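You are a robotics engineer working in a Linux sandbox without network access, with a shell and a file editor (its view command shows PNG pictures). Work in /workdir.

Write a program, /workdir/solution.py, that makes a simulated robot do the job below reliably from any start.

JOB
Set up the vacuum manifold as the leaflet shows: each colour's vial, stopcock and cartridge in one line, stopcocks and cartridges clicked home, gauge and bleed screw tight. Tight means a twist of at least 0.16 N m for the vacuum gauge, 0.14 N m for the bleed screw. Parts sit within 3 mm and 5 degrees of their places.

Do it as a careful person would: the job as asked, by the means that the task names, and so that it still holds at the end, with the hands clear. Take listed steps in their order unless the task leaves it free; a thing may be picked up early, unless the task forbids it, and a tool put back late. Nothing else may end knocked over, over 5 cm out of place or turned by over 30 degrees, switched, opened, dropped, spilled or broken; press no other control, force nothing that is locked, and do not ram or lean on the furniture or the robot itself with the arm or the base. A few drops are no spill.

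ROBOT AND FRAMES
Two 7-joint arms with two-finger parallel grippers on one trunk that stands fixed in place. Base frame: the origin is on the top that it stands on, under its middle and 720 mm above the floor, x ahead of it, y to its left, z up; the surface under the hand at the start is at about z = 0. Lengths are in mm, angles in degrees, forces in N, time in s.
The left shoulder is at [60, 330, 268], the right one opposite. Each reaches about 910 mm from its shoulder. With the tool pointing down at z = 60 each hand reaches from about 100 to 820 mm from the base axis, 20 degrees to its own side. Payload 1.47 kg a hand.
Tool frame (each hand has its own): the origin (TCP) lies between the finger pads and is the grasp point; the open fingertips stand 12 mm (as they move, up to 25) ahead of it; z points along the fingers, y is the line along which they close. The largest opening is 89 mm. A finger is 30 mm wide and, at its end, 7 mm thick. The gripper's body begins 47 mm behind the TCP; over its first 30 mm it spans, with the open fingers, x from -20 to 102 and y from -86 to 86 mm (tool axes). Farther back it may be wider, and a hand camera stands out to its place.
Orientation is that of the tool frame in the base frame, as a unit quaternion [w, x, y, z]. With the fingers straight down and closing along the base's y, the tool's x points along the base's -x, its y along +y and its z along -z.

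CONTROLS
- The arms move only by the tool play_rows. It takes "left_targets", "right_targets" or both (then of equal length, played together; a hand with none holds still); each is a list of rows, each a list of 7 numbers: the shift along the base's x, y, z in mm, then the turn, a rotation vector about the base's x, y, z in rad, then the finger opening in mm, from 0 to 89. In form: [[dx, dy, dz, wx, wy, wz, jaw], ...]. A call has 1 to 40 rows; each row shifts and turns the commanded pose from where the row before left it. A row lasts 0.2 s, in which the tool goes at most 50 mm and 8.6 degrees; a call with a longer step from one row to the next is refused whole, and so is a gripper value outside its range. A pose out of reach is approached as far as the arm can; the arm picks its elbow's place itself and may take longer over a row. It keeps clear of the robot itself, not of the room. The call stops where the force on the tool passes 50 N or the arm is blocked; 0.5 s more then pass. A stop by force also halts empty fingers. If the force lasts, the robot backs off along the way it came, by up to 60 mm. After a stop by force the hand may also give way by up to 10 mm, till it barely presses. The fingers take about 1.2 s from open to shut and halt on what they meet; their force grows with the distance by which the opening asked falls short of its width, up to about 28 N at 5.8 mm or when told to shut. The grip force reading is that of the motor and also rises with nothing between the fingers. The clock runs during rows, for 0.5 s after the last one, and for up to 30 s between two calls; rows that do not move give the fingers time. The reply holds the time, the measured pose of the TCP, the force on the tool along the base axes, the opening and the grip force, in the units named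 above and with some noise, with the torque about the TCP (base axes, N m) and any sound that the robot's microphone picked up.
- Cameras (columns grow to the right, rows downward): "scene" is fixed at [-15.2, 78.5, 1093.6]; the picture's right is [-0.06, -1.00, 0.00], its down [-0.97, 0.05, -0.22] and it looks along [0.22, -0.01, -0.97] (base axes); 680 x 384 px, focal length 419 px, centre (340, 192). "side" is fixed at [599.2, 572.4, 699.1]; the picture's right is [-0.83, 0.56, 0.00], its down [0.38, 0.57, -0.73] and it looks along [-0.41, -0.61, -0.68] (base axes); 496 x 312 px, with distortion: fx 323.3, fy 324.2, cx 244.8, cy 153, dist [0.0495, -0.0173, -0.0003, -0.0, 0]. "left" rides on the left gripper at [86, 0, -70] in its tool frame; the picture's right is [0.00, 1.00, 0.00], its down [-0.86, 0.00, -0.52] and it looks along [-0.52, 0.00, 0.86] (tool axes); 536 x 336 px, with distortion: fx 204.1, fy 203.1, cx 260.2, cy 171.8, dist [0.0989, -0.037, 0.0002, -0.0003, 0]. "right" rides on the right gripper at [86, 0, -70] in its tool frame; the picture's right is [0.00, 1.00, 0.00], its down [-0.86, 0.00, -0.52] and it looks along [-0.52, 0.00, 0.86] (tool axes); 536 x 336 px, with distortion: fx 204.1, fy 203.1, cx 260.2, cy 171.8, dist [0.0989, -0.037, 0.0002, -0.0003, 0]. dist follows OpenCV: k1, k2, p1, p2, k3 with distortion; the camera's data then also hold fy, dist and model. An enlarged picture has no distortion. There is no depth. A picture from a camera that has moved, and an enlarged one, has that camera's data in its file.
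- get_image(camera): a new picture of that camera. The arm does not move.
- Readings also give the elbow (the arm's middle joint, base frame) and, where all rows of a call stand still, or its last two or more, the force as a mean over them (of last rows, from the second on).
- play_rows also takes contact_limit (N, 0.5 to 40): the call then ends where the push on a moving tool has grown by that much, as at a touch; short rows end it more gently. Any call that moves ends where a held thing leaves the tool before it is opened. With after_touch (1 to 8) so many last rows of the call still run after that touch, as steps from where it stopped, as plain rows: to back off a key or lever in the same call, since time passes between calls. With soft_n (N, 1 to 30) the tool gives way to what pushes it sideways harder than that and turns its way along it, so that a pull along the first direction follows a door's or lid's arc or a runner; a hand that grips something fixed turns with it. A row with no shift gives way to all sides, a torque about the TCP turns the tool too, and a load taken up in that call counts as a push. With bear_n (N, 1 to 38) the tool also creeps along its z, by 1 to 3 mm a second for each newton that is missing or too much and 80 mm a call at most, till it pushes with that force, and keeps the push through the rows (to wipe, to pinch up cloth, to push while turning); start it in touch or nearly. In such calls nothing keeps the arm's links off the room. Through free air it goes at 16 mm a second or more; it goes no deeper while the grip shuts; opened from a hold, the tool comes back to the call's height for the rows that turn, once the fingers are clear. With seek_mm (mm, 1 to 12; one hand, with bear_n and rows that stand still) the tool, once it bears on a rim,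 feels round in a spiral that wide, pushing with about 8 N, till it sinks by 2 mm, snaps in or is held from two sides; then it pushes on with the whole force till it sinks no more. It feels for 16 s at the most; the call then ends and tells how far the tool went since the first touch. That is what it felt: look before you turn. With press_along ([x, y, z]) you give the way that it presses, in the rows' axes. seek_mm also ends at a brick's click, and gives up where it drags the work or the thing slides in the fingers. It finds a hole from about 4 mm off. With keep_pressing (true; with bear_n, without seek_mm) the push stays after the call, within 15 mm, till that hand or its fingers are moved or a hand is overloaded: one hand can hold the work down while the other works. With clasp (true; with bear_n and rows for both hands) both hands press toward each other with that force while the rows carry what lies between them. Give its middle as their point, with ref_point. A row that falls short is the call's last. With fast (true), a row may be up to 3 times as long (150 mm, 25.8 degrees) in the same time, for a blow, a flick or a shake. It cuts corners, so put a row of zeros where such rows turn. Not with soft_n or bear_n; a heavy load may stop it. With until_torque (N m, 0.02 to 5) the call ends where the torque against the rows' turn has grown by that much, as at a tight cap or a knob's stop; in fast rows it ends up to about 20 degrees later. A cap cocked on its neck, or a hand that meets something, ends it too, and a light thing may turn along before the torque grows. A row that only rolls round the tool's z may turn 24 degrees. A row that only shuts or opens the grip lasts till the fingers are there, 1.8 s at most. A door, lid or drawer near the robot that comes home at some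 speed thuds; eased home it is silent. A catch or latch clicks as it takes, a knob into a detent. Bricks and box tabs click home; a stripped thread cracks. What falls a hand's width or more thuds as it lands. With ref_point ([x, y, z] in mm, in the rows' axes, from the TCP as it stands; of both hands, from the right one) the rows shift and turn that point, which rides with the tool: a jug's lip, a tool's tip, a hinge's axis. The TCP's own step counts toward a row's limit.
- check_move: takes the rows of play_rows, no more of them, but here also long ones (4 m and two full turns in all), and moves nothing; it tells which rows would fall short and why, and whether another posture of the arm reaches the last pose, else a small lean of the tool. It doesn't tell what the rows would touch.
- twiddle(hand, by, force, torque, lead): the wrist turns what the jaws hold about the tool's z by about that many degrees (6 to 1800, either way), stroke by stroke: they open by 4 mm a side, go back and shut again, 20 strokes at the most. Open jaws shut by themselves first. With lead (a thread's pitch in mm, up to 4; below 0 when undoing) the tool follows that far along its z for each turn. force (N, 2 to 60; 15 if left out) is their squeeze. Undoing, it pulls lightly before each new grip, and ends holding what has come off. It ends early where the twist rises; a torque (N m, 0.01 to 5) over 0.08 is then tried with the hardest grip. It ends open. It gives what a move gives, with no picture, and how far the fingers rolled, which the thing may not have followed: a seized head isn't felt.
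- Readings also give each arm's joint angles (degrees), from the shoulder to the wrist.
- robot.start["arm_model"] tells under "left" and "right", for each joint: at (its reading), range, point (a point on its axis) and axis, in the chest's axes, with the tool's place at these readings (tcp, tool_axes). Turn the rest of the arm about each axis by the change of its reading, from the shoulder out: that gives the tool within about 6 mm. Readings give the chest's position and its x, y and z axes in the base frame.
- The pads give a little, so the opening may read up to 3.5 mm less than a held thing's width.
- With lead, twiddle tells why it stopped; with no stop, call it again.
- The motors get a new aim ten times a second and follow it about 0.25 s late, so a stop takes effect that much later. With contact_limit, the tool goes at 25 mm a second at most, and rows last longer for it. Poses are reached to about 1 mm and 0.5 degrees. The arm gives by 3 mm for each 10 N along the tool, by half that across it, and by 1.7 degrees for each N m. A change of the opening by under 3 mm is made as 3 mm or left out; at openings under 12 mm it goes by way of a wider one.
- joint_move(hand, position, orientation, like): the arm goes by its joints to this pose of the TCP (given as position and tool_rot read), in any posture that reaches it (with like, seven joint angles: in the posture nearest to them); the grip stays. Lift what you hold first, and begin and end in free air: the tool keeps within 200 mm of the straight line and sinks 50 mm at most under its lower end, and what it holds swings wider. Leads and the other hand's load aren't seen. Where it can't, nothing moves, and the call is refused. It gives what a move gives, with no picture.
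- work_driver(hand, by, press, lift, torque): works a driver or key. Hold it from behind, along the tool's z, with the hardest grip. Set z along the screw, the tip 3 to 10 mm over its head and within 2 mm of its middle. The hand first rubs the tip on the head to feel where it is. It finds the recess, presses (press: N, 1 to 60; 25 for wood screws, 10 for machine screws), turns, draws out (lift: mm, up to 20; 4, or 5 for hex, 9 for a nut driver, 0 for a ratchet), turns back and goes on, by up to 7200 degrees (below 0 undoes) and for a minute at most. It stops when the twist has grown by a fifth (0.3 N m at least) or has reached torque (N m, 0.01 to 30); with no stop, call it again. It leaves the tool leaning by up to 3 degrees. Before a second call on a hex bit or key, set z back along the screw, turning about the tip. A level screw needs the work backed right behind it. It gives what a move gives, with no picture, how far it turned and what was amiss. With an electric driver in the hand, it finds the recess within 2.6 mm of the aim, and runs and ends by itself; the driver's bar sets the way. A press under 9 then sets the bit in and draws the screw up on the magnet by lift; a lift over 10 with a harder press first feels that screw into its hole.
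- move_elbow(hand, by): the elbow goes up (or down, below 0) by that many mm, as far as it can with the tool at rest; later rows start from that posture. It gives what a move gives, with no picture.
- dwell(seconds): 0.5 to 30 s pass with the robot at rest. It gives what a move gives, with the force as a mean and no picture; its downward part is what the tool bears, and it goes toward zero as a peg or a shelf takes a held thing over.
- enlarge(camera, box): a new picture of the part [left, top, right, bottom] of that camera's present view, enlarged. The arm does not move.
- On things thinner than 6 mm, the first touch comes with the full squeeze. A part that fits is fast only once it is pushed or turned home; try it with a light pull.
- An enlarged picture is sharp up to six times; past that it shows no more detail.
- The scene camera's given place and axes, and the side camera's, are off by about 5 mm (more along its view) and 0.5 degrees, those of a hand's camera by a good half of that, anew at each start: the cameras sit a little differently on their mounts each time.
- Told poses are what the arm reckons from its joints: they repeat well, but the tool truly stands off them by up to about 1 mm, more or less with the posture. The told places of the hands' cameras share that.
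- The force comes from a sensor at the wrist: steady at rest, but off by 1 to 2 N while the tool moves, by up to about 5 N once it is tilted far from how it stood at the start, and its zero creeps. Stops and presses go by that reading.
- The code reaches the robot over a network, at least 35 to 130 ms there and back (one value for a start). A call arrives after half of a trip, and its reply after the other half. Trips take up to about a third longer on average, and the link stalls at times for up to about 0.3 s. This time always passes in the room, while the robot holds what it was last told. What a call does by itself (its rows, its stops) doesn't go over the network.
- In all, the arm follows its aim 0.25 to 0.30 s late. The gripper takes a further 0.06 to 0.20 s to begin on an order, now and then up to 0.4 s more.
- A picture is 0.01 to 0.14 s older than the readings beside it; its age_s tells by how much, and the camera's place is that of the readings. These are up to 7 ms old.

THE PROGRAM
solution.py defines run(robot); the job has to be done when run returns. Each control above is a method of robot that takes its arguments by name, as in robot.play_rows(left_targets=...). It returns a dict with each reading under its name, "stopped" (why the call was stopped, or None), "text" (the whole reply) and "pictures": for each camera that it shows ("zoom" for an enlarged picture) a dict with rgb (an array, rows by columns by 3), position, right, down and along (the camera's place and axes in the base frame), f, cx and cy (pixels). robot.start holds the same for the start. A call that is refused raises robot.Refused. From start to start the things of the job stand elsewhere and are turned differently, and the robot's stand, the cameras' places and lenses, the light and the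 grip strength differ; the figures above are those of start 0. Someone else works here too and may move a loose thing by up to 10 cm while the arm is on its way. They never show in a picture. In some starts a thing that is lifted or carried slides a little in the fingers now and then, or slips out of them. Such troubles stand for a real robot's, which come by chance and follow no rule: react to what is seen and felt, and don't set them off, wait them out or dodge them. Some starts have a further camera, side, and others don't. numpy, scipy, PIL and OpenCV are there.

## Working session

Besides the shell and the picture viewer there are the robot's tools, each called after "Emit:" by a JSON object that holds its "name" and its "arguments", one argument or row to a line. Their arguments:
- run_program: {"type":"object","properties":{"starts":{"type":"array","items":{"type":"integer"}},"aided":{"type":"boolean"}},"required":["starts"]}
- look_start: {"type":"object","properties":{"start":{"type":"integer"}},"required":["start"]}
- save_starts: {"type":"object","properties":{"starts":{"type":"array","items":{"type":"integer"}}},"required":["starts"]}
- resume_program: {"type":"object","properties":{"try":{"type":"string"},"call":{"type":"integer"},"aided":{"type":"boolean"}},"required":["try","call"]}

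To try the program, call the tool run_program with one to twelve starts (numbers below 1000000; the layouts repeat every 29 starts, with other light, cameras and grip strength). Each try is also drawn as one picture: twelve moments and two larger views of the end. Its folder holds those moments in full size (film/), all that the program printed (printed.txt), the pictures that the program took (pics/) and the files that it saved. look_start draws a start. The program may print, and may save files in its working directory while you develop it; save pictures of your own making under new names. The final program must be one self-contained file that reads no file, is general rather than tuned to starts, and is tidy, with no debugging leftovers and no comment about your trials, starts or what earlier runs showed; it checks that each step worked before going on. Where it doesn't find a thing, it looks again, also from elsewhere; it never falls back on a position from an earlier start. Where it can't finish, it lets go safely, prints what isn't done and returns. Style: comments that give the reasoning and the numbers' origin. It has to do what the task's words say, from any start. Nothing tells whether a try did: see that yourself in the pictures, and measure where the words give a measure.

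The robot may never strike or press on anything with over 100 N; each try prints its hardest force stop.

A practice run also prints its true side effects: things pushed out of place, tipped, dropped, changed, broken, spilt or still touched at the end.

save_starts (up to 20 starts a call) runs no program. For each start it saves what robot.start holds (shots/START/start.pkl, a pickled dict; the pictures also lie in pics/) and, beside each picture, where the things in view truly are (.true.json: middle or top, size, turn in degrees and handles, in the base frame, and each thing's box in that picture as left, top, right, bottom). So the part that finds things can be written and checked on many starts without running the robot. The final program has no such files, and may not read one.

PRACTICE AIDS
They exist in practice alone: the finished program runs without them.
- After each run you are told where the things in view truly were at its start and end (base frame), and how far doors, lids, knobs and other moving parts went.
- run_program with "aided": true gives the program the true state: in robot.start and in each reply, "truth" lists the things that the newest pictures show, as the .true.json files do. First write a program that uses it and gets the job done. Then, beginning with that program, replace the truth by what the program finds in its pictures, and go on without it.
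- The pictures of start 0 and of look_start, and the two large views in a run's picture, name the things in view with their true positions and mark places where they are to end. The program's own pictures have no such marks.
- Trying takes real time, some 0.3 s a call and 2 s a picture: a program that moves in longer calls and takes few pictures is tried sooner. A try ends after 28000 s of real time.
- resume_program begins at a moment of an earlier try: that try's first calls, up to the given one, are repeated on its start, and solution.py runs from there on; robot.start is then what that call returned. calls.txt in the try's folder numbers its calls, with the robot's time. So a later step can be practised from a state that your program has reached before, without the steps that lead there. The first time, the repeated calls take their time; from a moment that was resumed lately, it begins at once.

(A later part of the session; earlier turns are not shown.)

```bash
cd /workdir && cat dev/src/01_base.py dev/src/02_shapes.py
```

```text
"""Set up the vacuum manifold in the leaflet's order: vials, lid, gauge and bleed screw,
stopcocks, cartridges.

Each thing is a small model of boxes and cylinders. The same models are fitted to the edges in
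the hand cameras' pictures and keep the hands clear of the room. A part that stands is taken from
above and set in at once; one that lies is taken across its side and passed to the other hand,
which holds it from its top. Lengths are in mm, angles in degrees, forces in N.
"""
import heapq
import itertools
from types import SimpleNamespace

import cv2
import numpy as np
from scipy.spatial.transform import Rotation

X, Y, Z = np.eye(3)


class Setback(Exception):
    """A step did not work out; the part is looked for and tried anew."""


class NoWay(Setback):
    """An arm can't get to where it should."""


# ---------------------------------------------------------------------------------------------
# Poses, as 4 x 4 matrices
# ---------------------------------------------------------------------------------------------

def norm(v):
    return np.linalg.norm(v, axis=-1)


def unit(v):
    v = np.asarray(v, float)
    return v / np.maximum(norm(v), 1e-9)[..., None]


def turn(axis, degrees):
    return Rotation.from_rotvec(unit(axis) * np.radians(degrees)).as_matrix()


def angle(a, b):
    return np.degrees(np.arccos(np.clip(np.sum(unit(a) * unit(b), -1), -1, 1)))


def frame(origin=(0, 0, 0), axes=np.eye(3)):
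    pose = np.eye(4)
    pose[:3, :3], pose[:3, 3] = axes, origin
    return pose


def inverse(pose):
    return frame(-pose[:3, :3].T @ pose[:3, 3], pose[:3, :3].T)


def place(pose, points):
    return np.asarray(points, float) @ pose[:3, :3].T + pose[:3, 3]


def shifted(pose, step):
    return frame(pose[:3, 3] + step, pose[:3, :3])


def axes_along(z, x=(0.8, 0.6, 0.01)):
    """Axes with this z and with their x as near to the given one as can be."""
    y = unit(np.cross(z, x))
    return np.stack([np.cross(y, unit(z)), y, unit(z)], 1)


def pointing_down(yaw, lean=0):
    """Tool axes. At yaw 0 the camera is on the robot's side; a lean lifts the camera's side."""
    return turn(Z, yaw) @ np.diag([-1.0, 1, -1]) @ turn(Y, lean)


def levelled(pose, height):
    """The pose stood upright at this height, with its heading kept."""
    return frame([*pose[:2, 3], height], axes_along(Z, pose[:3, 0]))


# ---------------------------------------------------------------------------------------------
# Shapes
# ---------------------------------------------------------------------------------------------

COLOURS = ("red", "yellow", "green", "blue")
LOOKS = COLOURS + ("white", "dark", "any")      # how a solid stands out from what is behind it

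# Which stretch of a rim shows as an edge: where it bounds the solid's outline, where it faces
# the camera (a painted band's end), or wherever it is in sight (a face unlike its sides).
OUTLINE, NEAR, WHOLE = range(3)


class Solid:
    """A box, or a cylinder along z, in its thing's frame."""

    def __init__(self, x, y, z, look=None, rims=(OUTLINE, OUTLINE), round_=False, clear=False):
        low, high = np.array([x, y, z], float).T
        self.middle, self.half = (low + high) / 2, (high - low) / 2
        self.look, self.rims, self.round, self.clear = look, rims, round_, clear

    def distance(self, points):
        """Signed distance from the surface, below 0 inside."""
        q = np.abs(points - self.middle)
        if self.round:
            q = np.stack([np.hypot(q[..., 0], q[..., 1]), q[..., 2]], -1) - self.half[1:]
        else:
            q = q - self.half
        return norm(np.maximum(q, 0)) + np.minimum(q.max(-1), 0)

    def crossing(self, points, rays):
        """Where each line enters and leaves; 0.3 mm is shaved off so that own edges miss."""
        p, half = points - self.middle, np.maximum(self.half - 0.3, 1e-3)
        rays = np.where(np.abs(rays) < 1e-6, 1e-6, rays)
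        ends = (-half - p) / rays, (half - p) / rays
        enter, leave = np.minimum(*ends).max(-1), np.maximum(*ends).min(-1)
        if self.round:
            a = (rays[:, :2] ** 2).sum(1)
            b = (p[:, :2] * rays[:, :2]).sum(1) / a
            chord = np.sqrt(np.maximum(b * b - ((p[:, :2] ** 2).sum(1) - half[0] ** 2) / a, 0))
            enter, leave = np.maximum(enter, -b - chord), np.minimum(leave, -b + chord)
        return enter, leave

    def surface(self, spacing):
        counts = np.ceil(2 * self.half / spacing).astype(int) + 1
        grid = np.array(list(itertools.product(*[np.linspace(-1, 1, n) for n in counts])))
        grid = grid[np.abs(grid).max(1) > 0.999]
        if self.round:
            grid[:, :2] = unit(grid[:, :2]) * np.abs(grid[:, :2]).max(1, keepdims=True)
        return self.middle + grid * self.half

    def edges(self):
        """Edge samples: point, tangent, the two faces' normals, the outward way, the rule."""
        def spread(half):
            count = int(np.clip(half / 2, 1, 10))
            return (np.arange(count) + 0.5) / count * 2 * half - half

        def around(count):
            return [turn(Z, 360 * k / count)[:, 0] for k in range(count)]

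        if self.round:
            radius, half = self.half[1:]
            walls = [(r * radius, r) for r in around(int(np.clip(2 * radius, 6, 30)))]
            posts = [(r * radius, turn(Z, -7.5) @ r, turn(Z, 7.5) @ r) for r in around(24)]
        else:
            half, sides = self.half[2], [X, Y, -X, -Y]
            walls = [(n * self.half + t * s, n) for n, t in zip(sides, sides[1:] + sides)
                     for s in spread(abs(t @ self.half))]
            posts = [((a + b) * self.half, a, b) for a, b in zip(sides, sides[1:] + sides)]
        for end, rule in zip((-Z, Z), self.rims):
            for point, normal in walls if rule is not None else ():
                out = {OUTLINE: normal + end, NEAR: end, WHOLE: normal}[rule]
                yield self.middle + point + end * half, np.cross(Z, normal), normal, end, out, rule
        for point, a, b in posts if half > 1.5 else ():
            for s in spread(half):
                yield self.middle + point + s * Z, Z, a, b, a + b, OUTLINE


def cylinder(radius, z, look=None, rims=(OUTLINE, OUTLINE), at=(0, 0), clear=False):
    x, y = ((c - radius, c + radius) for c in at)
    return Solid(x, y, z, look, rims, True, clear)


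class Shape:
    """Solids that move as one."""

    def __init__(self, *solids):
        self.solids = solids
        corners = np.array([s.middle + k * s.half for s in solids for k in (-1, 1)])
        self.middle = (corners.min(0) + corners.max(0)) / 2
        self.radius = norm(corners.max(0) - self.middle)
        rows = [(*e, LOOKS.index(s.look)) for s in solids if s.look for e in s.edges()]
        self.edges = [np.array(column) for column in zip(*rows)]

    def distance(self, points):
        return np.min([s.distance(points) for s in self.solids], 0)

    def surface(self, spacing):
        return np.concatenate([s.surface(spacing) for s in self.solids])

    def hides(self, points, rays, looks):
        """No edge shows behind a solid, nor in front of one of its own colour."""
        hidden = np.zeros(len(points), bool)
        for solid in self.solids:
            if not solid.clear:
                enter, leave = solid.crossing(points, rays)
                alike = solid.look in COLOURS and looks == LOOKS.index(solid.look)
                hidden |= (enter < leave) & ((leave > 0) | alike)
        return hidden


class Thing:
    def __init__(self, name, shape, pose=None):
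        self.name, self.shape, self.pose = name, shape, pose

    @property
    def middle(self):
        return place(self.pose, self.shape.middle)

    def distance(self, points):
        return self.shape.distance(place(inverse(self.pose), points))


# All sizes below were measured in pictures. The tank and the lid share one frame: x runs from the
# gauge's end to the bleed screw's, y toward the handle, and the places lie in one line 6 mm off
# the middle, 42 mm apart.
LINE = {name: np.array([42.0 * k - 105, -6, 0])
        for k, name in enumerate(("gauge",) + COLOURS + ("bleed",))}
RING_HEIGHT = 41
LID_HEIGHT = 86         # the tank is 92 high and the lid's skirt sinks 6 into it
PORT_HEIGHT = 25        # over the lid's underside

TANK = Shape(
    *[Solid((-122, 122), y, (0, 92), clear=True) for y in ((-38, -35), (35, 38))],
    *[Solid(x, (-38, 38), (0, 92), clear=True) for x in ((-122, -119), (119, 122))],
    Solid((-92, 92), (-29, 17), (0, RING_HEIGHT)),
    *[cylinder(16, (RING_HEIGHT,) * 2, c, (None, WHOLE), LINE[c][:2]) for c in COLOURS])
LID = Shape(
    Solid((-118, 118), (-34, 34), (0, 6)),
    Solid((-125, 125), (-41, 41), (6, 14), "white", (None, OUTLINE)),
    Solid((-19, 19), (26, 36), (14, 38)),
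    cylinder(8.8, (16, PORT_HEIGHT), "yellow", at=LINE["gauge"][:2]),
    cylinder(7.4, (16, PORT_HEIGHT), "dark", at=LINE["bleed"][:2]),
    *[cylinder(7.2, (15, PORT_HEIGHT - 1), c, at=LINE[c][:2]) for c in COLOURS])
FITTINGS_HOLDER = Shape(
    Solid((-95, 95), (-85, 85), (0, 16), "dark"),
    *[cylinder(r, (16, 16), "dark", (None, WHOLE), (x, y)) for x, y, r in
      [(-40, -62, 5.4), (40, -62, 3.8)] + [(x, y, 2.6) for x in (-69, -23, 23, 69) for y in (0, 55)]])
VIAL_HOLDER = Shape(Solid((-95, 95), (-20, 20), (0, 25), "dark"))
# A leaflet's frame lies in its face, with x along the foot and y up the slope.
LEAFLET = Shape(Solid((-210, 210), (0, 298), (0, 0), "white", (None, WHOLE)),
                Solid((-215, 215), (0, 303), (-130, 0), clear=True))
LEAFLET_SLOPE = 63


class Part(Thing):
    """A part that is set in. Its frame starts at its lower tip, with z up its axis.

    length: from tip to top.
    spot:   how far up the axis the patch lies by which it is noticed in a picture.
    rests:  the ways it can rest: its axes, and the tip's height (below 0 where it is in a hole).
    grips:  the stretches of the axis that are fit to be held, each with its width.
    head:   how far the fingers reach over its top when they set it in.
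    seat:   the tip's height over the bench when it is home.
    mouth:  how far above that the tip meets its hole.
    slips:  how far it then slips in under a light push, before any catch or thread holds it.
    spins:  the turns about its axis, in the tank's frame, that the leaflet allows.
    """

    def __init__(self, kind, colour=None):
        self.kind, self.colour = kind, colour
        self.line = LINE.get(colour or kind, np.zeros(3))
        self.stem = np.zeros(3)         # a point on the line along which it is held
        self.spins = range(0, 360, 15)
        self.leads = []                 # where else it may be, if it isn't at its pose
        upright, upside_down = np.eye(3), turn(X, 180)
        if kind == "vial":
            shape = Shape(cylinder(7.8, (0, 34), clear=True),
                          cylinder(7.9, (34, 43), "any", (None, None), clear=True),
                          cylinder(8.3, (43.2, 68), colour, (OUTLINE, NEAR)),
                          cylinder(7.9, (72, 74), "any", (None, WHOLE), clear=True))
            self.length, self.spot, self.head = 74, 59, 17
            self.rests = [(upright, 5), (turn(X, 90), 8)]
            self.grips = [(5, 74, 16)]
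            self.seat, self.mouth, self.slips = 8, 33, 33
        elif kind == "stopcock":
            shape = Shape(cylinder(2, (0.4, 7), colour, (OUTLINE, None)),
                          cylinder(6.5, (7, 28), colour),
                          Solid((6.5, 9), (-2.5, 2.5), (11, 17)),
                          Solid((9.5, 11.7), (-1.8, 1.8), (8.6, 24.2), "white"))
            self.length, self.spot, self.head = 28, 16.5, 8
            # It rolls until the lever meets the bench, 20 degrees below the level.
            self.rests = [(turn(X, 90) @ turn(Z, roll), 6.5) for roll in (-20, 200)] + [(upright, -7)]
            self.grips = [(7, 28, 18)]
            self.seat, self.mouth, self.slips = 104, 7, 6
            self.spins = [-90]          # the lever, along x, faces away from the lid's handle
        elif kind == "cartridge":
            shape = Shape(cylinder(1.8, (0.4, 7), "white", (OUTLINE, None)),
                          cylinder(5, (7, 12)),
                          cylinder(7.75, (12, 35), "white", (None, None)),
                          cylinder(8.1, (35.2, 66.5), colour, (NEAR, NEAR)),
                          cylinder(7.75, (67, 70.5)),
                          cylinder(10.5, (70.5, 73), "white"))
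            self.length, self.spot, self.head = 73, 51, 15
            self.rests = [(turn(X, 87.3), 7.2), (upside_down, 73), (upright, -8)]
            self.grips = [(13, 70, 16), (70.5, 73, 21)]
            self.seat, self.mouth, self.slips = 125, 7, 6
        elif kind == "gauge":
            shape = Shape(cylinder(4.5, (0, 9), "yellow", (OUTLINE, None)),
                          cylinder(8.7, (8.4, 17), "yellow", (OUTLINE, None)),
                          cylinder(19.9, (17.5, 36), "dark"),
                          cylinder(18.3, (36, 36.4), "white", (None, WHOLE)))
            self.length, self.spot, self.head = 37, 32, 13
            self.rests = [(upright, 0), (turn(X, 90), 20), (upside_down, 37), (upright, -8)]
            self.grips = [(9, 16, 18), (19, 36, 40)]
            self.seat, self.mouth, self.slips = 103.5, 7.5, 3.2
        elif kind == "bleed":
            shape = Shape(cylinder(3.2, (0.4, 10), "any", (OUTLINE, None)),
                          cylinder(7.7, (9.4, 17), "any", (WHOLE, None)),
                          cylinder(11.8, (16.6, 29.5), "any", (WHOLE, WHOLE)))
            self.length, self.spot, self.head = 30, 26, 11
            self.rests = [(upright, 0), (turn(X, 90), 12), (turn(X, 63), 3), (upside_down, 30), (upright, -8)]
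            self.grips = [(10, 16.5, 16), (17, 30, 24)]
            self.seat, self.mouth, self.slips = 103.5, 7.5, 3.2
        else:       # the lid, which is held by its handle
            shape, self.stem = LID, 31 * Y
            self.length, self.spot, self.head = 38, 21, 17
            self.rests = [(upright, 0)]
            self.grips = [(15, 38, 10)]
            self.seat, self.mouth, self.slips = LID_HEIGHT, 6, 6
            self.spins = [0]
        self.skin = shape.surface(5 if kind == "lid" else 2)
        titles = {"gauge": "vacuum gauge", "bleed": "bleed screw", "lid": "manifold lid"}
        super().__init__(titles.get(kind, f"{colour} {kind}"), shape)
```

```bash
cd /workdir && cat dev/src/03_vision.py
```

```text
# ---------------------------------------------------------------------------------------------
# Pictures, and fitting shapes to them
# ---------------------------------------------------------------------------------------------

def feature(rgb, look):
    """How much each pixel has this look, scaled so that a sure edge steps by about 1 or more."""
    r, g, b = rgb[..., 0], rgb[..., 1], rgb[..., 2]
    if look == "white":
        return np.log(np.minimum(np.minimum(r, g), b) + 12) / 0.12
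    if look == "dark":
        return np.log(g + 12) / -0.12
    if look == "any":
        # Bare steel may match the bench in brightness, yet differ from it in tint.
        return (np.log(g + 12) + 1j * np.log((b + 12) / (r + 12))) / 0.05
    excess = {"red": lambda: (r - np.maximum(g, b) - 0.6 * np.abs(g - b)) / (r + 15) / 0.45,
              "yellow": lambda: (np.minimum(r, g) - b) / (np.maximum(r, g) + 15) / 0.5,
              "green": lambda: (g - np.maximum(r, b)) / (g + 15) / 0.35,
              "blue": lambda: (b - np.maximum(r, g)) / (b + 15) / 0.45}[look]()
    return 3 * np.clip(excess, 0, 1)


class View:
    """An enlarged picture, which has no distortion, or several from one spot joined into one."""

    def __init__(self, pictures, camera):
        first = pictures[0]
        self.camera, self.f = camera, first["f"]
        self.told = frame(first["position"], Rotation.from_matrix(
            np.array([first["right"], first["down"], first["along"]]).T).as_matrix())
        # Each picture's corners, in pixels of the first one and from the optical axis.
        spans = [(np.array([(0, 0), p["rgb"].shape[1::-1]]) - (p["cx"], p["cy"])) * self.f / p["f"]
                 for p in pictures]
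        self.centre = -np.min(spans, (0, 1))
        self.size = tuple(np.round(np.max(spans, (0, 1)) + self.centre).astype(int))
        self.rgb = np.full((*self.size[::-1], 3), np.median(first["rgb"], (0, 1)), np.float32)
        for picture, span in zip(pictures, spans):
            scale = self.f / picture["f"]
            warp = np.c_[np.eye(2) * scale, span[0] + self.centre + (scale - 1) / 2]
            cv2.warpAffine(picture["rgb"].astype(np.float32), warp, self.size, self.rgb,
                           borderMode=cv2.BORDER_TRANSPARENT)
        self.rgb = cv2.GaussianBlur(self.rgb, (0, 0), 0.7) * camera.balance(self.rgb)

    @property
    def pose(self):
        return self.told @ self.camera.correction

    @property
    def eye(self):
        return self.pose[:3, 3]

    def pixel(self, points):
        p = place(inverse(self.pose), points)
        return self.f * p[..., :2] / np.maximum(p[..., 2:], 1) + self.centre - 0.5

    def shows(self, points):
        uv = self.pixel(points)
        return ((uv > 2) & (uv < np.array(self.size) - 3)).all(-1)

    def ray(self, pixel):
        return self.pose[:3, :3] @ unit([*(np.asarray(pixel) + 0.5 - self.centre), self.f])

    def at_height(self, ray, height):
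        return self.eye + ray * (height - self.eye[2]) / min(ray[2], -1e-3)

    def sample(self, uv):
        uv = uv.astype(np.float32)      # OpenCV takes under 32768 rows at a time
        return np.concatenate([cv2.remap(self.rgb, uv[k:k + 30000], None, cv2.INTER_LINEAR,
                                         borderMode=cv2.BORDER_REPLICATE)
                               for k in range(0, len(uv), 30000)])

    def patches(self, colour):
        """Rays to the patches of a colour that have the size of a part, a port or a ring."""
        mask = (feature(self.rgb, colour) > 1.4).astype(np.uint8)
        _, _, stats, centres = cv2.connectedComponentsWithStats(mask)
        rays = []
        for area, centre in zip(stats[1:, 4], centres[1:]):
            ray = self.ray(centre)
            depth = (self.at_height(ray, 20) - self.eye) @ self.pose[:3, 2]
            if ray[2] < -0.3 and 50 < area * (depth / self.f) ** 2 < 2500:
                rays.append(ray)
        return rays

    def outlines(self, solid, look, area, cell, yaws=(0,), count=6, sides=None):
        """Level poses at which the solid's upper rim matches edges best, by a matched filter."""
        height = solid.middle[2] + solid.half[2]
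        x, y = (np.arange(low, high, cell) for low, high in area)
        ground = np.stack([*np.meshgrid(x, y, indexing="ij"), np.full((len(x), len(y)), height)], -1)
        level = feature(cv2.GaussianBlur(self.sample(self.pixel(ground)), (0, 0), 0.8), look)
        # Slopes as complex numbers; squared, they lose their sign, for rims of no known contrast.
        power = 2 if look == "any" else 1
        slopes = [2 * (np.gradient(c, axis=0) + 1j * np.gradient(c, axis=1))
                  for c in (level.real, level.imag)]
        field = sum(s ** power for s in slopes)
        field = field / (np.abs(field) + 0.5) * self.shows(ground)
        flat = Solid(*[(-h, h) for h in solid.half], rims=(None, WHOLE), round_=solid.round)
        rim = [(e[0], e[2]) for e in flat.edges() if e[5] == WHOLE and (sides is None or sides(e[2]))]
        reach = int(norm(solid.half[:2]) / cell) + 2
        best, heading = np.zeros((2, len(x), len(y)))
        for yaw in yaws:
            kernel = np.zeros((2 * reach + 1,) * 2, complex)
            for point, normal in rim:
                i, j = np.round((turn(Z, yaw) @ point)[:2] / cell).astype(int) + reach
                kernel[i, j] += complex(*(turn(Z, yaw) @ -normal)[:2]) ** power / len(rim)
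            match = sum(cv2.filter2D(np.float32(part(field)), -1, np.float32(part(kernel)),
                                     borderType=cv2.BORDER_CONSTANT) for part in (np.real, np.imag))
            heading[match > best] = yaw
            best = np.maximum(best, match)
        poses = []
        for _ in range(count):
            i, j = np.unravel_index(best.argmax(), best.shape)
            if best[i, j] < 0.2:
                break
            poses.append(frame([x[i], y[j], 0], turn(Z, heading[i, j])))
            best[max(i - reach // 2, 0):i + reach // 2, max(j - reach // 2, 0):j + reach // 2] = 0
        return poses


def find_edges(view, shape, poses, reach, screens=()):
    """Look for the shape's edges within reach of where each pose puts them.

    Gives, for each edge sample in sight: the pose's number, the point, the way across the edge,
    how far that way the picture's edge lies (mm), how sure it is (0 to 1), and the search's step.
    Last come the pose numbers of the samples that the screens hide or the picture misses.
    """
    points, tangents, face_a, face_b, outward, rules, looks = shape.edges
    axes, origins = poses[:, :3, :3], poses[:, :3, 3]
    eyes = np.einsum("hji,hj->hi", axes, view.eye - origins)
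    a, b = (eyes @ n.T > (points * n).sum(1) for n in (face_a, face_b))
    h, i = np.nonzero(np.choose(rules, [a ^ b, a, a | b]))
    rays = unit(eyes[h] - points[i])
    world = np.einsum("nij,nj->ni", axes[h], points[i]) + origins[h]
    bare, seen = ~shape.hides(points[i], rays, looks[i]), view.shows(world)
    for screen in screens:
        sight = unit(view.eye - origins[0])
        if norm(np.cross(screen.middle - origins[0], sight)) < screen.shape.radius + 2 * shape.radius:
            local = inverse(screen.pose)
            seen &= ~screen.shape.hides(place(local, world), unit(view.eye - world) @ local[:3, :3].T, looks[i])
    missed, seen = h[bare & ~seen], bare & seen
    h, i, rays, world = h[seen], i[seen], rays[seen], world[seen]
    if not len(h):
        return h, world, world, *np.zeros((3, 0)), missed
    across = unit(np.cross(tangents[i], rays))
    across *= np.sign((across * outward[i]).sum(1))[:, None]
    across = np.einsum("nij,nj->ni", axes[h], across)
    uv = view.pixel(world)
    per_mm = view.pixel(world + across) - uv
    step = np.maximum(reach / 4, 1.1 / np.maximum(norm(per_mm), 0.1))
    rgb = view.sample(uv[:, None] + np.arange(-5, 6)[:, None] * (per_mm * step[:, None])[:, None])
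    drop = np.zeros((len(h), 9))
    for k in np.unique(looks[i]):
        level = feature(rgb[looks[i] == k], LOOKS[k])
        change = level[:, :-2] - level[:, 2:]
        drop[looks[i] == k] = np.abs(change) if LOOKS[k] == "any" else np.maximum(change, 0)
    # Take the nearest clear peak, so that a strong edge close by doesn't draw a faint one away.
    offsets = np.arange(-4, 5)
    padded = np.pad(drop, ((0, 0), (1, 1)))
    peaks = (drop >= padded[:, :-2]) & (drop >= padded[:, 2:])
    pick = (peaks * np.tanh(drop / 1.5) * (1 - 0.03 * offsets ** 2)).argmax(1)
    left, peak, right = (padded[np.arange(len(h)), pick + k] for k in range(3))
    fine = 0.5 * (right - left) / np.maximum(2 * peak - left - right, 1e-6)
    return h, world, across, (offsets[pick] + fine) * step, np.minimum(peak, 1), step, missed


FREE = (30, 30, 30, 40, 40, 40)             # how far a fit may stray: mm along, degrees round x, y, z
LEVEL = (30, 30, 0.05, 0.05, 0.05, 40)      # for what rests on the table


def fit(views, shape, poses, stray=FREE, axes=np.eye(3), screens=(), reaches=(5, 5, 3, 2, 1.2)):
    """Move all these poses till the shape's edges lie on the pictures'; gives (score, pose).

    The score is the share of the edges that are met. stray is meant along and round axes.
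    """
    poses = np.array(poses, float).reshape(-1, 4, 4)
    both = np.kron(np.eye(2), axes)
    prior = both @ np.diag(np.r_[stray[:3], np.radians(stray[3:])] ** -2.0) @ both.T
    strayed = np.zeros((len(poses), 6))
    for stage, reach in enumerate((*reaches, 1.2)):
        count = len(poses)
        middles = poses[:, :3, :3] @ shape.middle + poses[:, :3, 3]
        h, points, across, offset, sure, step, missed = map(
            np.concatenate, zip(*[find_edges(v, shape, poses, reach, screens) for v in views]))
        met = sure ** 2 / (1 + (offset / np.maximum(step, 0.65)) ** 4)
        # A pose that leaves few edges in sight is marked down, or it would win too easily.
        score = np.bincount(h, met, count) / (
            np.bincount(h, minlength=count) + 0.25 * np.bincount(missed, minlength=count) + 3 * len(views))
        if stage == len(reaches):
            return score.max(), poses[score.argmax()]
        # Neighbouring samples err alike, so each counts as good to a few steps only.
        weight = sure ** 2 / (1 + (offset / (2 * step)) ** 2) ** 2 / (2 * step) ** 2
        slope = np.c_[across, np.cross(points - middles[h], across)]
        sums = np.zeros((count, 6, 7))
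        np.add.at(sums, h, (weight[:, None] * slope)[:, :, None] * np.c_[slope, offset][:, None])
        move = np.linalg.solve(sums[:, :, :6] + prior, sums[:, :, 6:] - prior @ strayed[..., None])[..., 0]
        strayed += move
        poses[:, :3, :3] = Rotation.from_rotvec(move[:, 3:]).as_matrix() @ poses[:, :3, :3]
        poses[:, :3, 3] = middles + move[:, :3] - poses[:, :3, :3] @ shape.middle
        if stage >= 1:      # carry only the better half on
            keep = np.argsort(-score)[:max(4, count // 2)]
            poses, strayed = poses[keep], strayed[keep]
```

```bash
cd /workdir && cat dev/src/04_robot.py
```

```text
# ---------------------------------------------------------------------------------------------
# The robot: hands, arms and cameras
# ---------------------------------------------------------------------------------------------

CAMERA_PLACE = np.array([86.3, 0, -70.3])       # in the tool's frame
HAND_SHAPES = {}


def finger_reach(opening):
    """How far the fingertips stand ahead of the TCP; each finger swings on a 55 mm link."""
    return np.sqrt(55 ** 2 - (max(opening - 18, 0) / 2) ** 2) - 29.5


def hand_shape(opening):
    """The hand at this opening in the tool's frame, and points on its surface."""
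    opening = round(opening)
    if opening not in HAND_SHAPES:
        pad, tip, knuckle = opening / 2, finger_reach(opening), 56 + 0.34 * opening
        fingers = [Solid((-width, width), sorted((side * inner, side * outer)), (tip - far, tip - near))
                   for side in (-1, 1) for width, inner, outer, near, far in (
                       (15, pad, pad + 7, 0, 16), (16, pad, pad + 13, 16, 34),
                       (16, pad, pad + 18, 34, 70), (8, pad + 18, pad + 31, 42, 58),
                       (8, pad + 18, knuckle, 58, 95))]
        body = [Solid((-23, 23), (-53, 53), (-80, -47)), Solid((-33, 33), (-54, 54), (-150, -80)),
                Solid((-53, -33), (-20, 20), (-140, -78)),          # the cable's socket
                Solid((70, 112), (-24, 24), (-104, -50)),           # the camera
                Solid((33, 70), (-10, 10), (-135, -95))]            # and its bracket
        points = np.concatenate([s.surface(7.6) for s in fingers] + [s.surface(16) for s in body])
        HAND_SHAPES[opening] = Shape(*fingers, *body), points
    return HAND_SHAPES[opening]


class Room:
    """What is known to stand on the bench."""

    def __init__(self):
        # The trunk is a foot, a plate and a mast that leans back by 16 degrees.
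        self.things = [
            Thing("trunk", Shape(cylinder(46, (0, 90)), Solid((-115, 73), (-33, 33), (84, 110))), frame()),
            Thing("mast", Shape(Solid((-18, 18), (-28, 28), (0, 950))), frame((0, 0, 105), turn(Y, -16)))]

    def distance(self, points, skip=(), within=40):
        """Each point's distance from the nearest thing, cut off at within."""
        nearest = np.full(points.shape[:-1], float(within))
        for thing in self.things:
            if thing.pose is not None and thing not in skip:
                near = norm(points - thing.middle) < thing.shape.radius + within
                if near.any():
                    nearest[near] = np.minimum(nearest[near], thing.distance(points[near]))
        return nearest


class Camera:
    def __init__(self, arm, lens):
        self.arm, self.lens = arm, lens
        self.size = np.array(lens["rgb"].shape[1::-1])
        self.correction = np.eye(4)     # from its told place to its true one
        self.gains = None

    def balance(self, rgb):
        """Gains that take the colour cast out; the first view is mostly of the blue-grey bench."""
        if self.gains is None:
            bench = np.median(rgb, (0, 1))
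            self.gains = np.float32(bench.mean() / bench * (0.94, 1, 1.04))
        return self.gains

    def enlarge(self, middle, zoom):
        size = self.size / zoom
        corner = np.clip(middle - size / 2, 0, self.size - size)
        box = [int(v) for v in (*corner, *(corner + size))]
        reply = self.arm.robot.enlarge(camera=self.arm.name, box=box)
        keep_truth(reply)  # DEV
        return reply["pictures"]["zoom"]

    def panorama(self):
        """All that lies above the fingers in the picture, at about 1 mm a pixel from 500 mm."""
        return View([self.enlarge(self.size * (u, v), 2.5)
                     for v in (0.2, 0.53) for u in (0.2, 0.5, 0.8)], self)

    def look(self, point, span):
        """A view that is span mm high where the point is."""
        lens, tool = self.lens, self.arm.pose
        mount = frame(CAMERA_PLACE, turn(Y, -31.2) @ turn(Z, 90))
        p = place(inverse(tool @ mount), point)
        flat = p[:2] / max(p[2], 1)
        spread = min(flat @ flat, 2)
        k1, k2 = lens["dist"][:2] if "dist" in lens else (0, 0)
        middle = lens["f"] * flat * (1 + k1 * spread + k2 * spread ** 2) + (lens["cx"], lens["cy"])
        zoom = np.clip(self.size[1] * p[2] / (lens["f"] * span), 1.05, 6)
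        return View([self.enlarge(middle, zoom)], self)


def spin(radians, axis):
    return Rotation.from_rotvec(np.multiply.outer(radians, axis)).as_matrix()


class Arm:
    # The links as arm_model gives them, each in the frame of the joint before it, mm.
    UPPER, FORE, HAND = np.array([[52.5, 0, 293], [-77.5, 0, 342.5], [-76, 0, 246.8]])
    FLIP = np.diag([-1.0, -1, 1])
    # Balls that cover the arm: four from the shoulder to the elbow, four down the forearm, the
    # wrist, and two behind the hand.
    RADII = np.array([72, 62, 62, 72, 55, 50, 48, 48, 56, 46, 44])
    HIGH = 100          # joint moves keep the hand this high, over anything small and unnoticed

    def __init__(self, robot, name, room, readings):
        self.robot, self.name, self.room, self.readings = robot, name, room, readings
        model = robot.start["arm_model"][name]
        self.shoulder = np.array(robot.start["chest position"]) + model["point"][0]
        self.side = np.sign(self.shoulder[1])
        self.limits = np.radians(model["range"])
        # Folded farther than this, the shoulder, the elbow or the wrist would meet the arm itself.
        self.limits[1, 0], self.limits[3, 1], self.limits[5, 1] = np.radians([-88, 174, 142])
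        # The left arm counts its four rolling joints the other way round.
        self.signs = np.array([-self.side, 1] * 3 + [-self.side])
        self.base = Thing("base", Shape(cylinder(65, (0, 16)), cylinder(62, (16, 330)),
                                        Solid((-95, 0), (-30, 30), (0, 75))),
                          frame(self.shoulder * (1, 1, 0)))
        room.things.append(self.base)
        self.camera = Camera(self, robot.start["pictures"][name])
        self.opening = min(self.gap, 89)
        self.other = None
        self.load = self.grip = None        # the part in the hand, and its pose in the tool's frame

    # -- readings

    def read(self, key):
        return np.array(self.readings[f"{self.name}_{key}"], float)

    @property
    def pose(self):
        return frame(self.read("position"), Rotation.from_quat(np.roll(self.read("tool_rot"), -1)).as_matrix())

    @property
    def joints(self):
        return np.radians(self.read("joint angles")) * self.signs

    @property
    def gap(self):
        return float(self.read("finger_gap"))

    def call(self, control, **arguments):
        try:
            reply = getattr(self.robot, control)(**arguments)
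        except self.robot.Refused as refusal:
            raise NoWay(f"{control} was refused: {refusal}") from None
        self.readings.update(reply)
        trace(self, control, arguments, reply)  # DEV
        return reply

    # -- kinematics

    def forward(self, q):
        """The tool's pose and the balls' middles, for one posture or many."""
        upper = spin(q[..., 0], Z) @ spin(q[..., 1], Y) @ spin(q[..., 2], Z)
        fore = upper @ spin(q[..., 3], Y)
        hand = fore @ spin(q[..., 4], Z) @ spin(q[..., 5], Y)
        elbow = self.shoulder + upper @ self.UPPER
        wrist = elbow + fore @ self.FORE
        tool = np.tile(np.eye(4), q.shape[:-1] + (1, 1))
        tool[..., :3, :3], tool[..., :3, 3] = hand @ spin(q[..., 6], Z) @ self.FLIP, wrist + hand @ self.HAND
        balls = ([self.shoulder + upper[..., 2] * k for k in (0, 100, 200)] + [elbow]
                 + [wrist - fore[..., 2] * k for k in (300, 225, 150, 75, 0)]
                 + [tool[..., :3, 3] - hand[..., 2] * k for k in (250, 185)])
        return tool, np.stack(balls, -2)

    def solutions(self, tool):
        """All postures for a pose: with the last joint given, the other six follow in closed form."""
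        q7 = np.radians(np.arange(-168, 169, 2.0))
        hand = tool[:3, :3] @ self.FLIP @ spin(-q7, Z)
        span, pivot = tool[:3, 3] - hand @ self.HAND - self.shoulder, hand[:, :, 1]
        a, b = norm(self.UPPER), norm(self.FORE)
        found = []
        with np.errstate(invalid="ignore", divide="ignore"):
            # The elbow's angle follows from the wrist's distance. The forearm then has to lie
            # square to the sixth joint's axis, which leaves two ways.
            q4 = (np.arccos(np.clip((norm(span) ** 2 - a * a - b * b) / (2 * a * b), -1, 1))
                  + np.arctan2(*self.UPPER[::2]) - np.arctan2(*self.FORE[::2]))
            inner = spin(-q4, Y) @ self.UPPER + self.FORE
            flat = span - (span * pivot).sum(1)[:, None] * pivot
            cosine = np.where(norm(span) < a + b - 8, inner[:, 2] / norm(flat), np.nan)[:, None]
            for way, over in itertools.product((1, -1), repeat=2):
                z = cosine * unit(flat) + way * np.sqrt(1 - cosine ** 2) * np.cross(pivot, unit(flat))
                x = (span - inner[:, 2:] * z) / inner[:, :1]
                fore = np.stack([x, np.cross(z, x), z], -1)
                u, w = fore @ spin(-q4, Y), fore.transpose(0, 2, 1) @ hand
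                found.append(np.stack([
                    np.arctan2(over * u[:, 1, 2], over * u[:, 0, 2]), over * np.arccos(u[:, 2, 2]),
                    np.arctan2(over * u[:, 2, 1], -over * u[:, 2, 0]), q4,
                    np.arctan2(-w[:, 0, 1], w[:, 1, 1]), np.arctan2(-w[:, 2, 0], w[:, 2, 2]), q7], 1))
        q = np.concatenate(found)
        return q[(self.slack(q) > np.radians(5)).all(1)]

    def slack(self, q):
        return np.minimum(q - self.limits[:, 0], self.limits[:, 1] - q)

    def link_clearance(self, q, beside=None):
        """For each posture, how far the links stay from the room, from the arm's own upper part
        and from the other arm, if that one's posture is given."""
        tool, balls = self.forward(q)
        room = self.room.distance(balls, (self.base, self.load), 100) - self.RADII
        column = self.base.distance(balls[:, 6:]) - self.RADII[6:]
        ends = tool[:, None, :3, 3] + [(0, 0, -95), CAMERA_PLACE] @ tool[:, :3, :3].transpose(0, 2, 1)
        lower, radii = np.concatenate([balls[:, 7:], ends], 1), np.r_[self.RADII[7:], 55, 35]
        own = norm(lower[:, :, None] - balls[:, None, :3]) - radii[:, None] - self.RADII[:3]
        gaps = [room.min(1), column.min(1), own.min((1, 2)), (balls[..., 2] - self.RADII).min(1) - 20]
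        if beside is not None:
            others = self.other.forward(beside)[1]
            gaps.append((norm(balls[:, :, None] - others) - self.RADII[:, None] - self.RADII).min((1, 2)) - 15)
        return np.min(gaps, 0)

    def posture(self, tool, like=None, beside=None):
        """The best clear posture for a pose, or None. Like another, or else the least contorted."""
        q = self.solutions(tool)
        if len(q):
            if like is None:
                cost = self.strain(q) + 0.15 * np.abs(q - self.joints).max(1)
            else:
                cost = norm(q - like)
            q = q[np.argsort(cost)][:150]
            q = q[self.link_clearance(q, beside) > 0]
        return q[0] if len(q) else None

    def strain(self, q):
        """Low with the elbow up, the forearm unrolled and every joint well within its range."""
        tight = np.maximum(0.45 - self.slack(q), 0)
        return 0.6 * q[..., 2] ** 2 + 0.3 * q[..., 4] ** 2 + 4 * (tight ** 2).sum(-1)

    def postures(self, tools, beside=None):
        """Postures along a short way through these poses, each near the one before; or None."""
        chain = [self.posture(tools[0], None, beside)]
        for tool in tools[1:]:
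            if chain[-1] is not None:
                q = self.posture(tool, chain[-1], beside)
                chain.append(q if q is not None and np.abs(q - chain[-1]).max() < 0.9 else None)
        return None if chain[-1] is None else chain

    def outline(self):
        """Points on the hand and on what it holds, in the tool's frame."""
        points = hand_shape(self.gap)[1]
        return np.r_[points, place(self.grip, self.load.shape.surface(12))] if self.load else points

    def clearance_from(self, points):
        """How far these points stay from this arm as it stands, with its hand and load."""
        balls, local = self.forward(self.joints)[1], place(inverse(self.pose), points)
        gaps = [(norm(points[:, None] - balls) - self.RADII).min()]
        if norm(local).min() < 220:
            gaps.append(hand_shape(self.gap)[0].distance(local).min())
            if self.load:
                gaps.append(self.load.shape.distance(place(inverse(self.grip), local)).min())
        return min(gaps)

    # -- moves by the joints

    def sweep(self, q, outline, with_other=True):
        """For each posture in turn: the clearance of the whole arm, and the hand's lowest point."""
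        links = self.link_clearance(q, self.other.joints if with_other else None) + 15
        for tool, gap in zip(self.forward(q)[0], links):
            points = place(tool, outline)
            gap = min(gap, self.room.distance(points, (self.load, self.other.load), 25).min())
            if with_other:
                gap = min(gap, self.other.clearance_from(points[::3]) - 10)
            yield gap, points[:, 2].min()

    def route(self, goal, with_other=True):
        """Postures that lead to the goal on straight lines in joint space, or None."""
        start, outline = self.joints, self.outline()
        gaps, lows = zip(*self.sweep(np.array([start, goal]), outline, with_other))
        if gaps[1] < 3:
            return None

        def clear(a, b):
            count = int(norm(np.diff(self.forward(np.linspace(a, b, 6))[0][:, :3, 3], axis=0)).sum() / 18
                        + np.abs(b - a).max() / 0.15) + 3
            q = np.linspace(a, b, count)
            q = q[np.argsort(np.abs(np.arange(count) - count / 2) % 4, kind="stable")]
            # An end that lies close to something lowers the demands, but only in its own vicinity.
            away = np.stack([norm(q - start), norm(q - goal)], 1)
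            need_gap = np.minimum((np.array(gaps) - 1 + 20 * away).min(1), 14)
            need_low = np.minimum((np.array(lows) - 3 + 60 * away).min(1), self.HIGH)
            return all(gap >= g and low >= h for (gap, low), g, h in
                       zip(self.sweep(q, outline, with_other), need_gap, need_low))

        if clear(start, goal):
            return [goal]

        def vias(q):
            """The posture itself, the same raised and drawn toward the middle, and chance ones."""
            tool = self.forward(q)[0]
            outward = (tool[:3, 3] - self.shoulder) * (1, 1, 0)
            found = [q]
            for rise, draw in itertools.product((60, 140, 260), (0, 0.6)):
                step = rise * Z + draw * (unit(outward) * 380 - outward)
                found.append(self.posture(shifted(tool, step), q))
            found += list(q + np.random.default_rng(0).normal(0, 0.35, (14, 7)))
            return [v for v in found if v is not None and self.slack(v).min() > 0.05]

        firsts = [v for k, v in enumerate(vias(start)) if k == 0 or clear(start, v)]
        lasts = [v for k, v in enumerate(vias(goal)) if k == 0 or clear(v, goal)]
        pairs = sorted(itertools.product(firsts, lasts),
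                       key=lambda p: norm(np.diff([start, *p, goal], axis=0)).sum())
        for first, last in pairs[1:60]:
            if clear(first, last):
                return [q for q, was in ((first, start), (last, goal)) if q is not was] + [goal]
        return None

    def travel(self, goal):
        """Go to a posture. The other arm makes way where it is in the way and holds nothing."""
        route = self.route(goal)
        if route is None and not self.other.load:
            self.other.park()
            route = self.route(goal)
        if route is None:
            raise NoWay(f"the {self.name} arm has no clear way")
        for q in route:
            self.swing(q)

    def swing(self, goal):
        """One joint move; in halves where it would stray more than joint_move allows."""
        start = self.joints
        way = self.forward(np.linspace(start, goal, 9))[0]
        tips = way[:, :3, 3]
        if (norm(tips - np.linspace(tips[0], tips[-1], 9)).max() > 150
                or tips[:, 2].min() < tips[[0, -1], 2].min() - 35):
            self.swing((start + goal) / 2)
            self.swing(goal)
        elif np.abs(goal - start).max() > 0.005:
            try:
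                reply = self.call("joint_move", hand=self.name, position=tips[-1].tolist(),
                                  orientation=np.roll(Rotation.from_matrix(way[-1, :3, :3]).as_quat(), 1).tolist(),
                                  like=(np.degrees(goal) * self.signs).tolist())
            except NoWay:
                # Joint moves keep farther from the other arm than rows do: go the same way by rows.
                if not self.reaches(*way[1:]):
                    raise
                return self.glide(*way[1:], step=45)
            if reply["stopped"] or norm(self.pose[:3, 3] - tips[-1]) > 10:
                raise Setback(f"the {self.name} arm was stopped on its way: {reply['stopped']}")

    def park(self):
        """Swing out to the arm's own side, high over the bench and out of all views."""
        spot = self.shoulder * (1, 1, 0) + (170, self.side * 380, 400)
        options = [self.posture(frame(spot, pointing_down(yaw))) for yaw in range(0, 360, 45)]
        options = [q for q in options if q is not None]
        if options and norm(self.pose[:3, 3] - spot) > 20:
            for q in self.route(min(options, key=lambda q: np.abs(q - self.joints).max() + self.strain(q))) or ():
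                self.swing(q)

    # -- moves along lines

    def rows(self, *goals, step=25, swivel=7):
        """Rows that lead through these poses, none longer than step or turning more than swivel."""
        rows = []
        for start, goal in zip((self.pose,) + goals, goals):
            shift = goal[:3, 3] - start[:3, 3]
            twist = Rotation.from_matrix(goal[:3, :3] @ start[:3, :3].T).as_rotvec()
            count = int(max(norm(shift) / step, np.degrees(norm(twist)) / swivel)) + 1
            rows += [[*(shift / count).tolist(), *(twist / count).tolist(), float(self.opening)]] * count
        return rows

    def play(self, rows, **options):
        return self.call("play_rows", **{f"{self.name}_targets": rows}, **options)

    def reaches(self, *goals):
        """Whether the controller can take the tool through these poses on straight lines."""
        rows = self.rows(*goals, step=200, swivel=60)
        return "short" not in self.call("check_move", **{f"{self.name}_targets": rows})["text"]

    def glide(self, *goals, step=25):
        rows = self.rows(*goals, step=step)
        for k in range(0, len(rows), 40):
            reply = self.play(rows[k:k + 40])
            if reply["stopped"]:
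                raise Setback(f"the {self.name} hand was stopped: {reply['stopped']}")

    def approach(self, plan):
        """Come down a plan's way as far as its last pose but one, with the other arm well clear."""
        points = np.r_[self.forward(plan.posture)[1], place(plan.way[0], self.outline()[::5])]
        if not self.other.load and self.other.clearance_from(points) < 120:
            self.other.park()
        self.travel(plan.posture)
        if not self.reaches(*plan.way[1::-1]):
            raise NoWay(f"the {self.name} arm can't reach all the way")
        self.glide(plan.way[1])

    def withdraw(self):
        """Leave a tight place, upward or back along the tool, whichever leaves more room."""
        outline, way = self.outline(), [self.pose]

        def gap(tool):
            return self.room.distance(place(tool, outline)).min()

        while len(way) < 14 and (gap(way[-1]) < 14 or place(way[-1], outline)[:, 2].min() < 50):
            steps = [shifted(way[-1], 14 * unit(Z - k * way[0][:3, 2])) for k in (0, 1, 1000)]
            gaps = [min(gap(step), 8) - 0.3 * k for k, step in enumerate(steps)]
            way.append(steps[np.argmax(gaps)])
        if way[1:]:
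            self.glide(*way[1:])

    def feel(self, goal, limit=4):
        """Go gently till something is touched; gives how far from the goal the tool stopped.

        A stop takes 0.25 s to act, so the last 10 mm, where a touch is likely, are taken slowly.
        """
        step = goal[:3, 3] - self.pose[:3, 3]
        last = unit(step) * min(norm(step), 10)
        rows = self.rows(shifted(goal, -last), step=max(4, norm(step) / 30))
        self.play(rows + [[*(last / 6).tolist(), 0, 0, 0, float(self.opening)]] * 6, contact_limit=limit)
        return norm(goal[:3, 3] - self.pose[:3, 3])

    def nudge(self, step):
        self.play([[*np.asarray(step, float).tolist(), 0, 0, 0, float(self.opening)]])

    def press(self, force, seconds, **options):
        """Push straight down with this force; gives the reply's text."""
        rows = [[0, 0, 0, 0, 0, 0, float(self.opening)]] * int(seconds / 0.2)
        return self.play(rows, bear_n=force, press_along=[0, 0, -1], **options)["text"]

    def ease(self, unloaded):
        """Take a push off again, or the hand would spring forward on letting go."""
        for _ in range(3):
            force = self.read("ft_force") - unloaded
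            if force[2] < 2.5:
                break
            self.nudge((force - Z) * (0.1, 0.1, 0.25))      # a little under the arm's give, in mm per N

    def set_fingers(self, opening):
        self.opening = min(opening, 89)
        self.play([[0, 0, 0, 0, 0, 0, float(self.opening)]])
```

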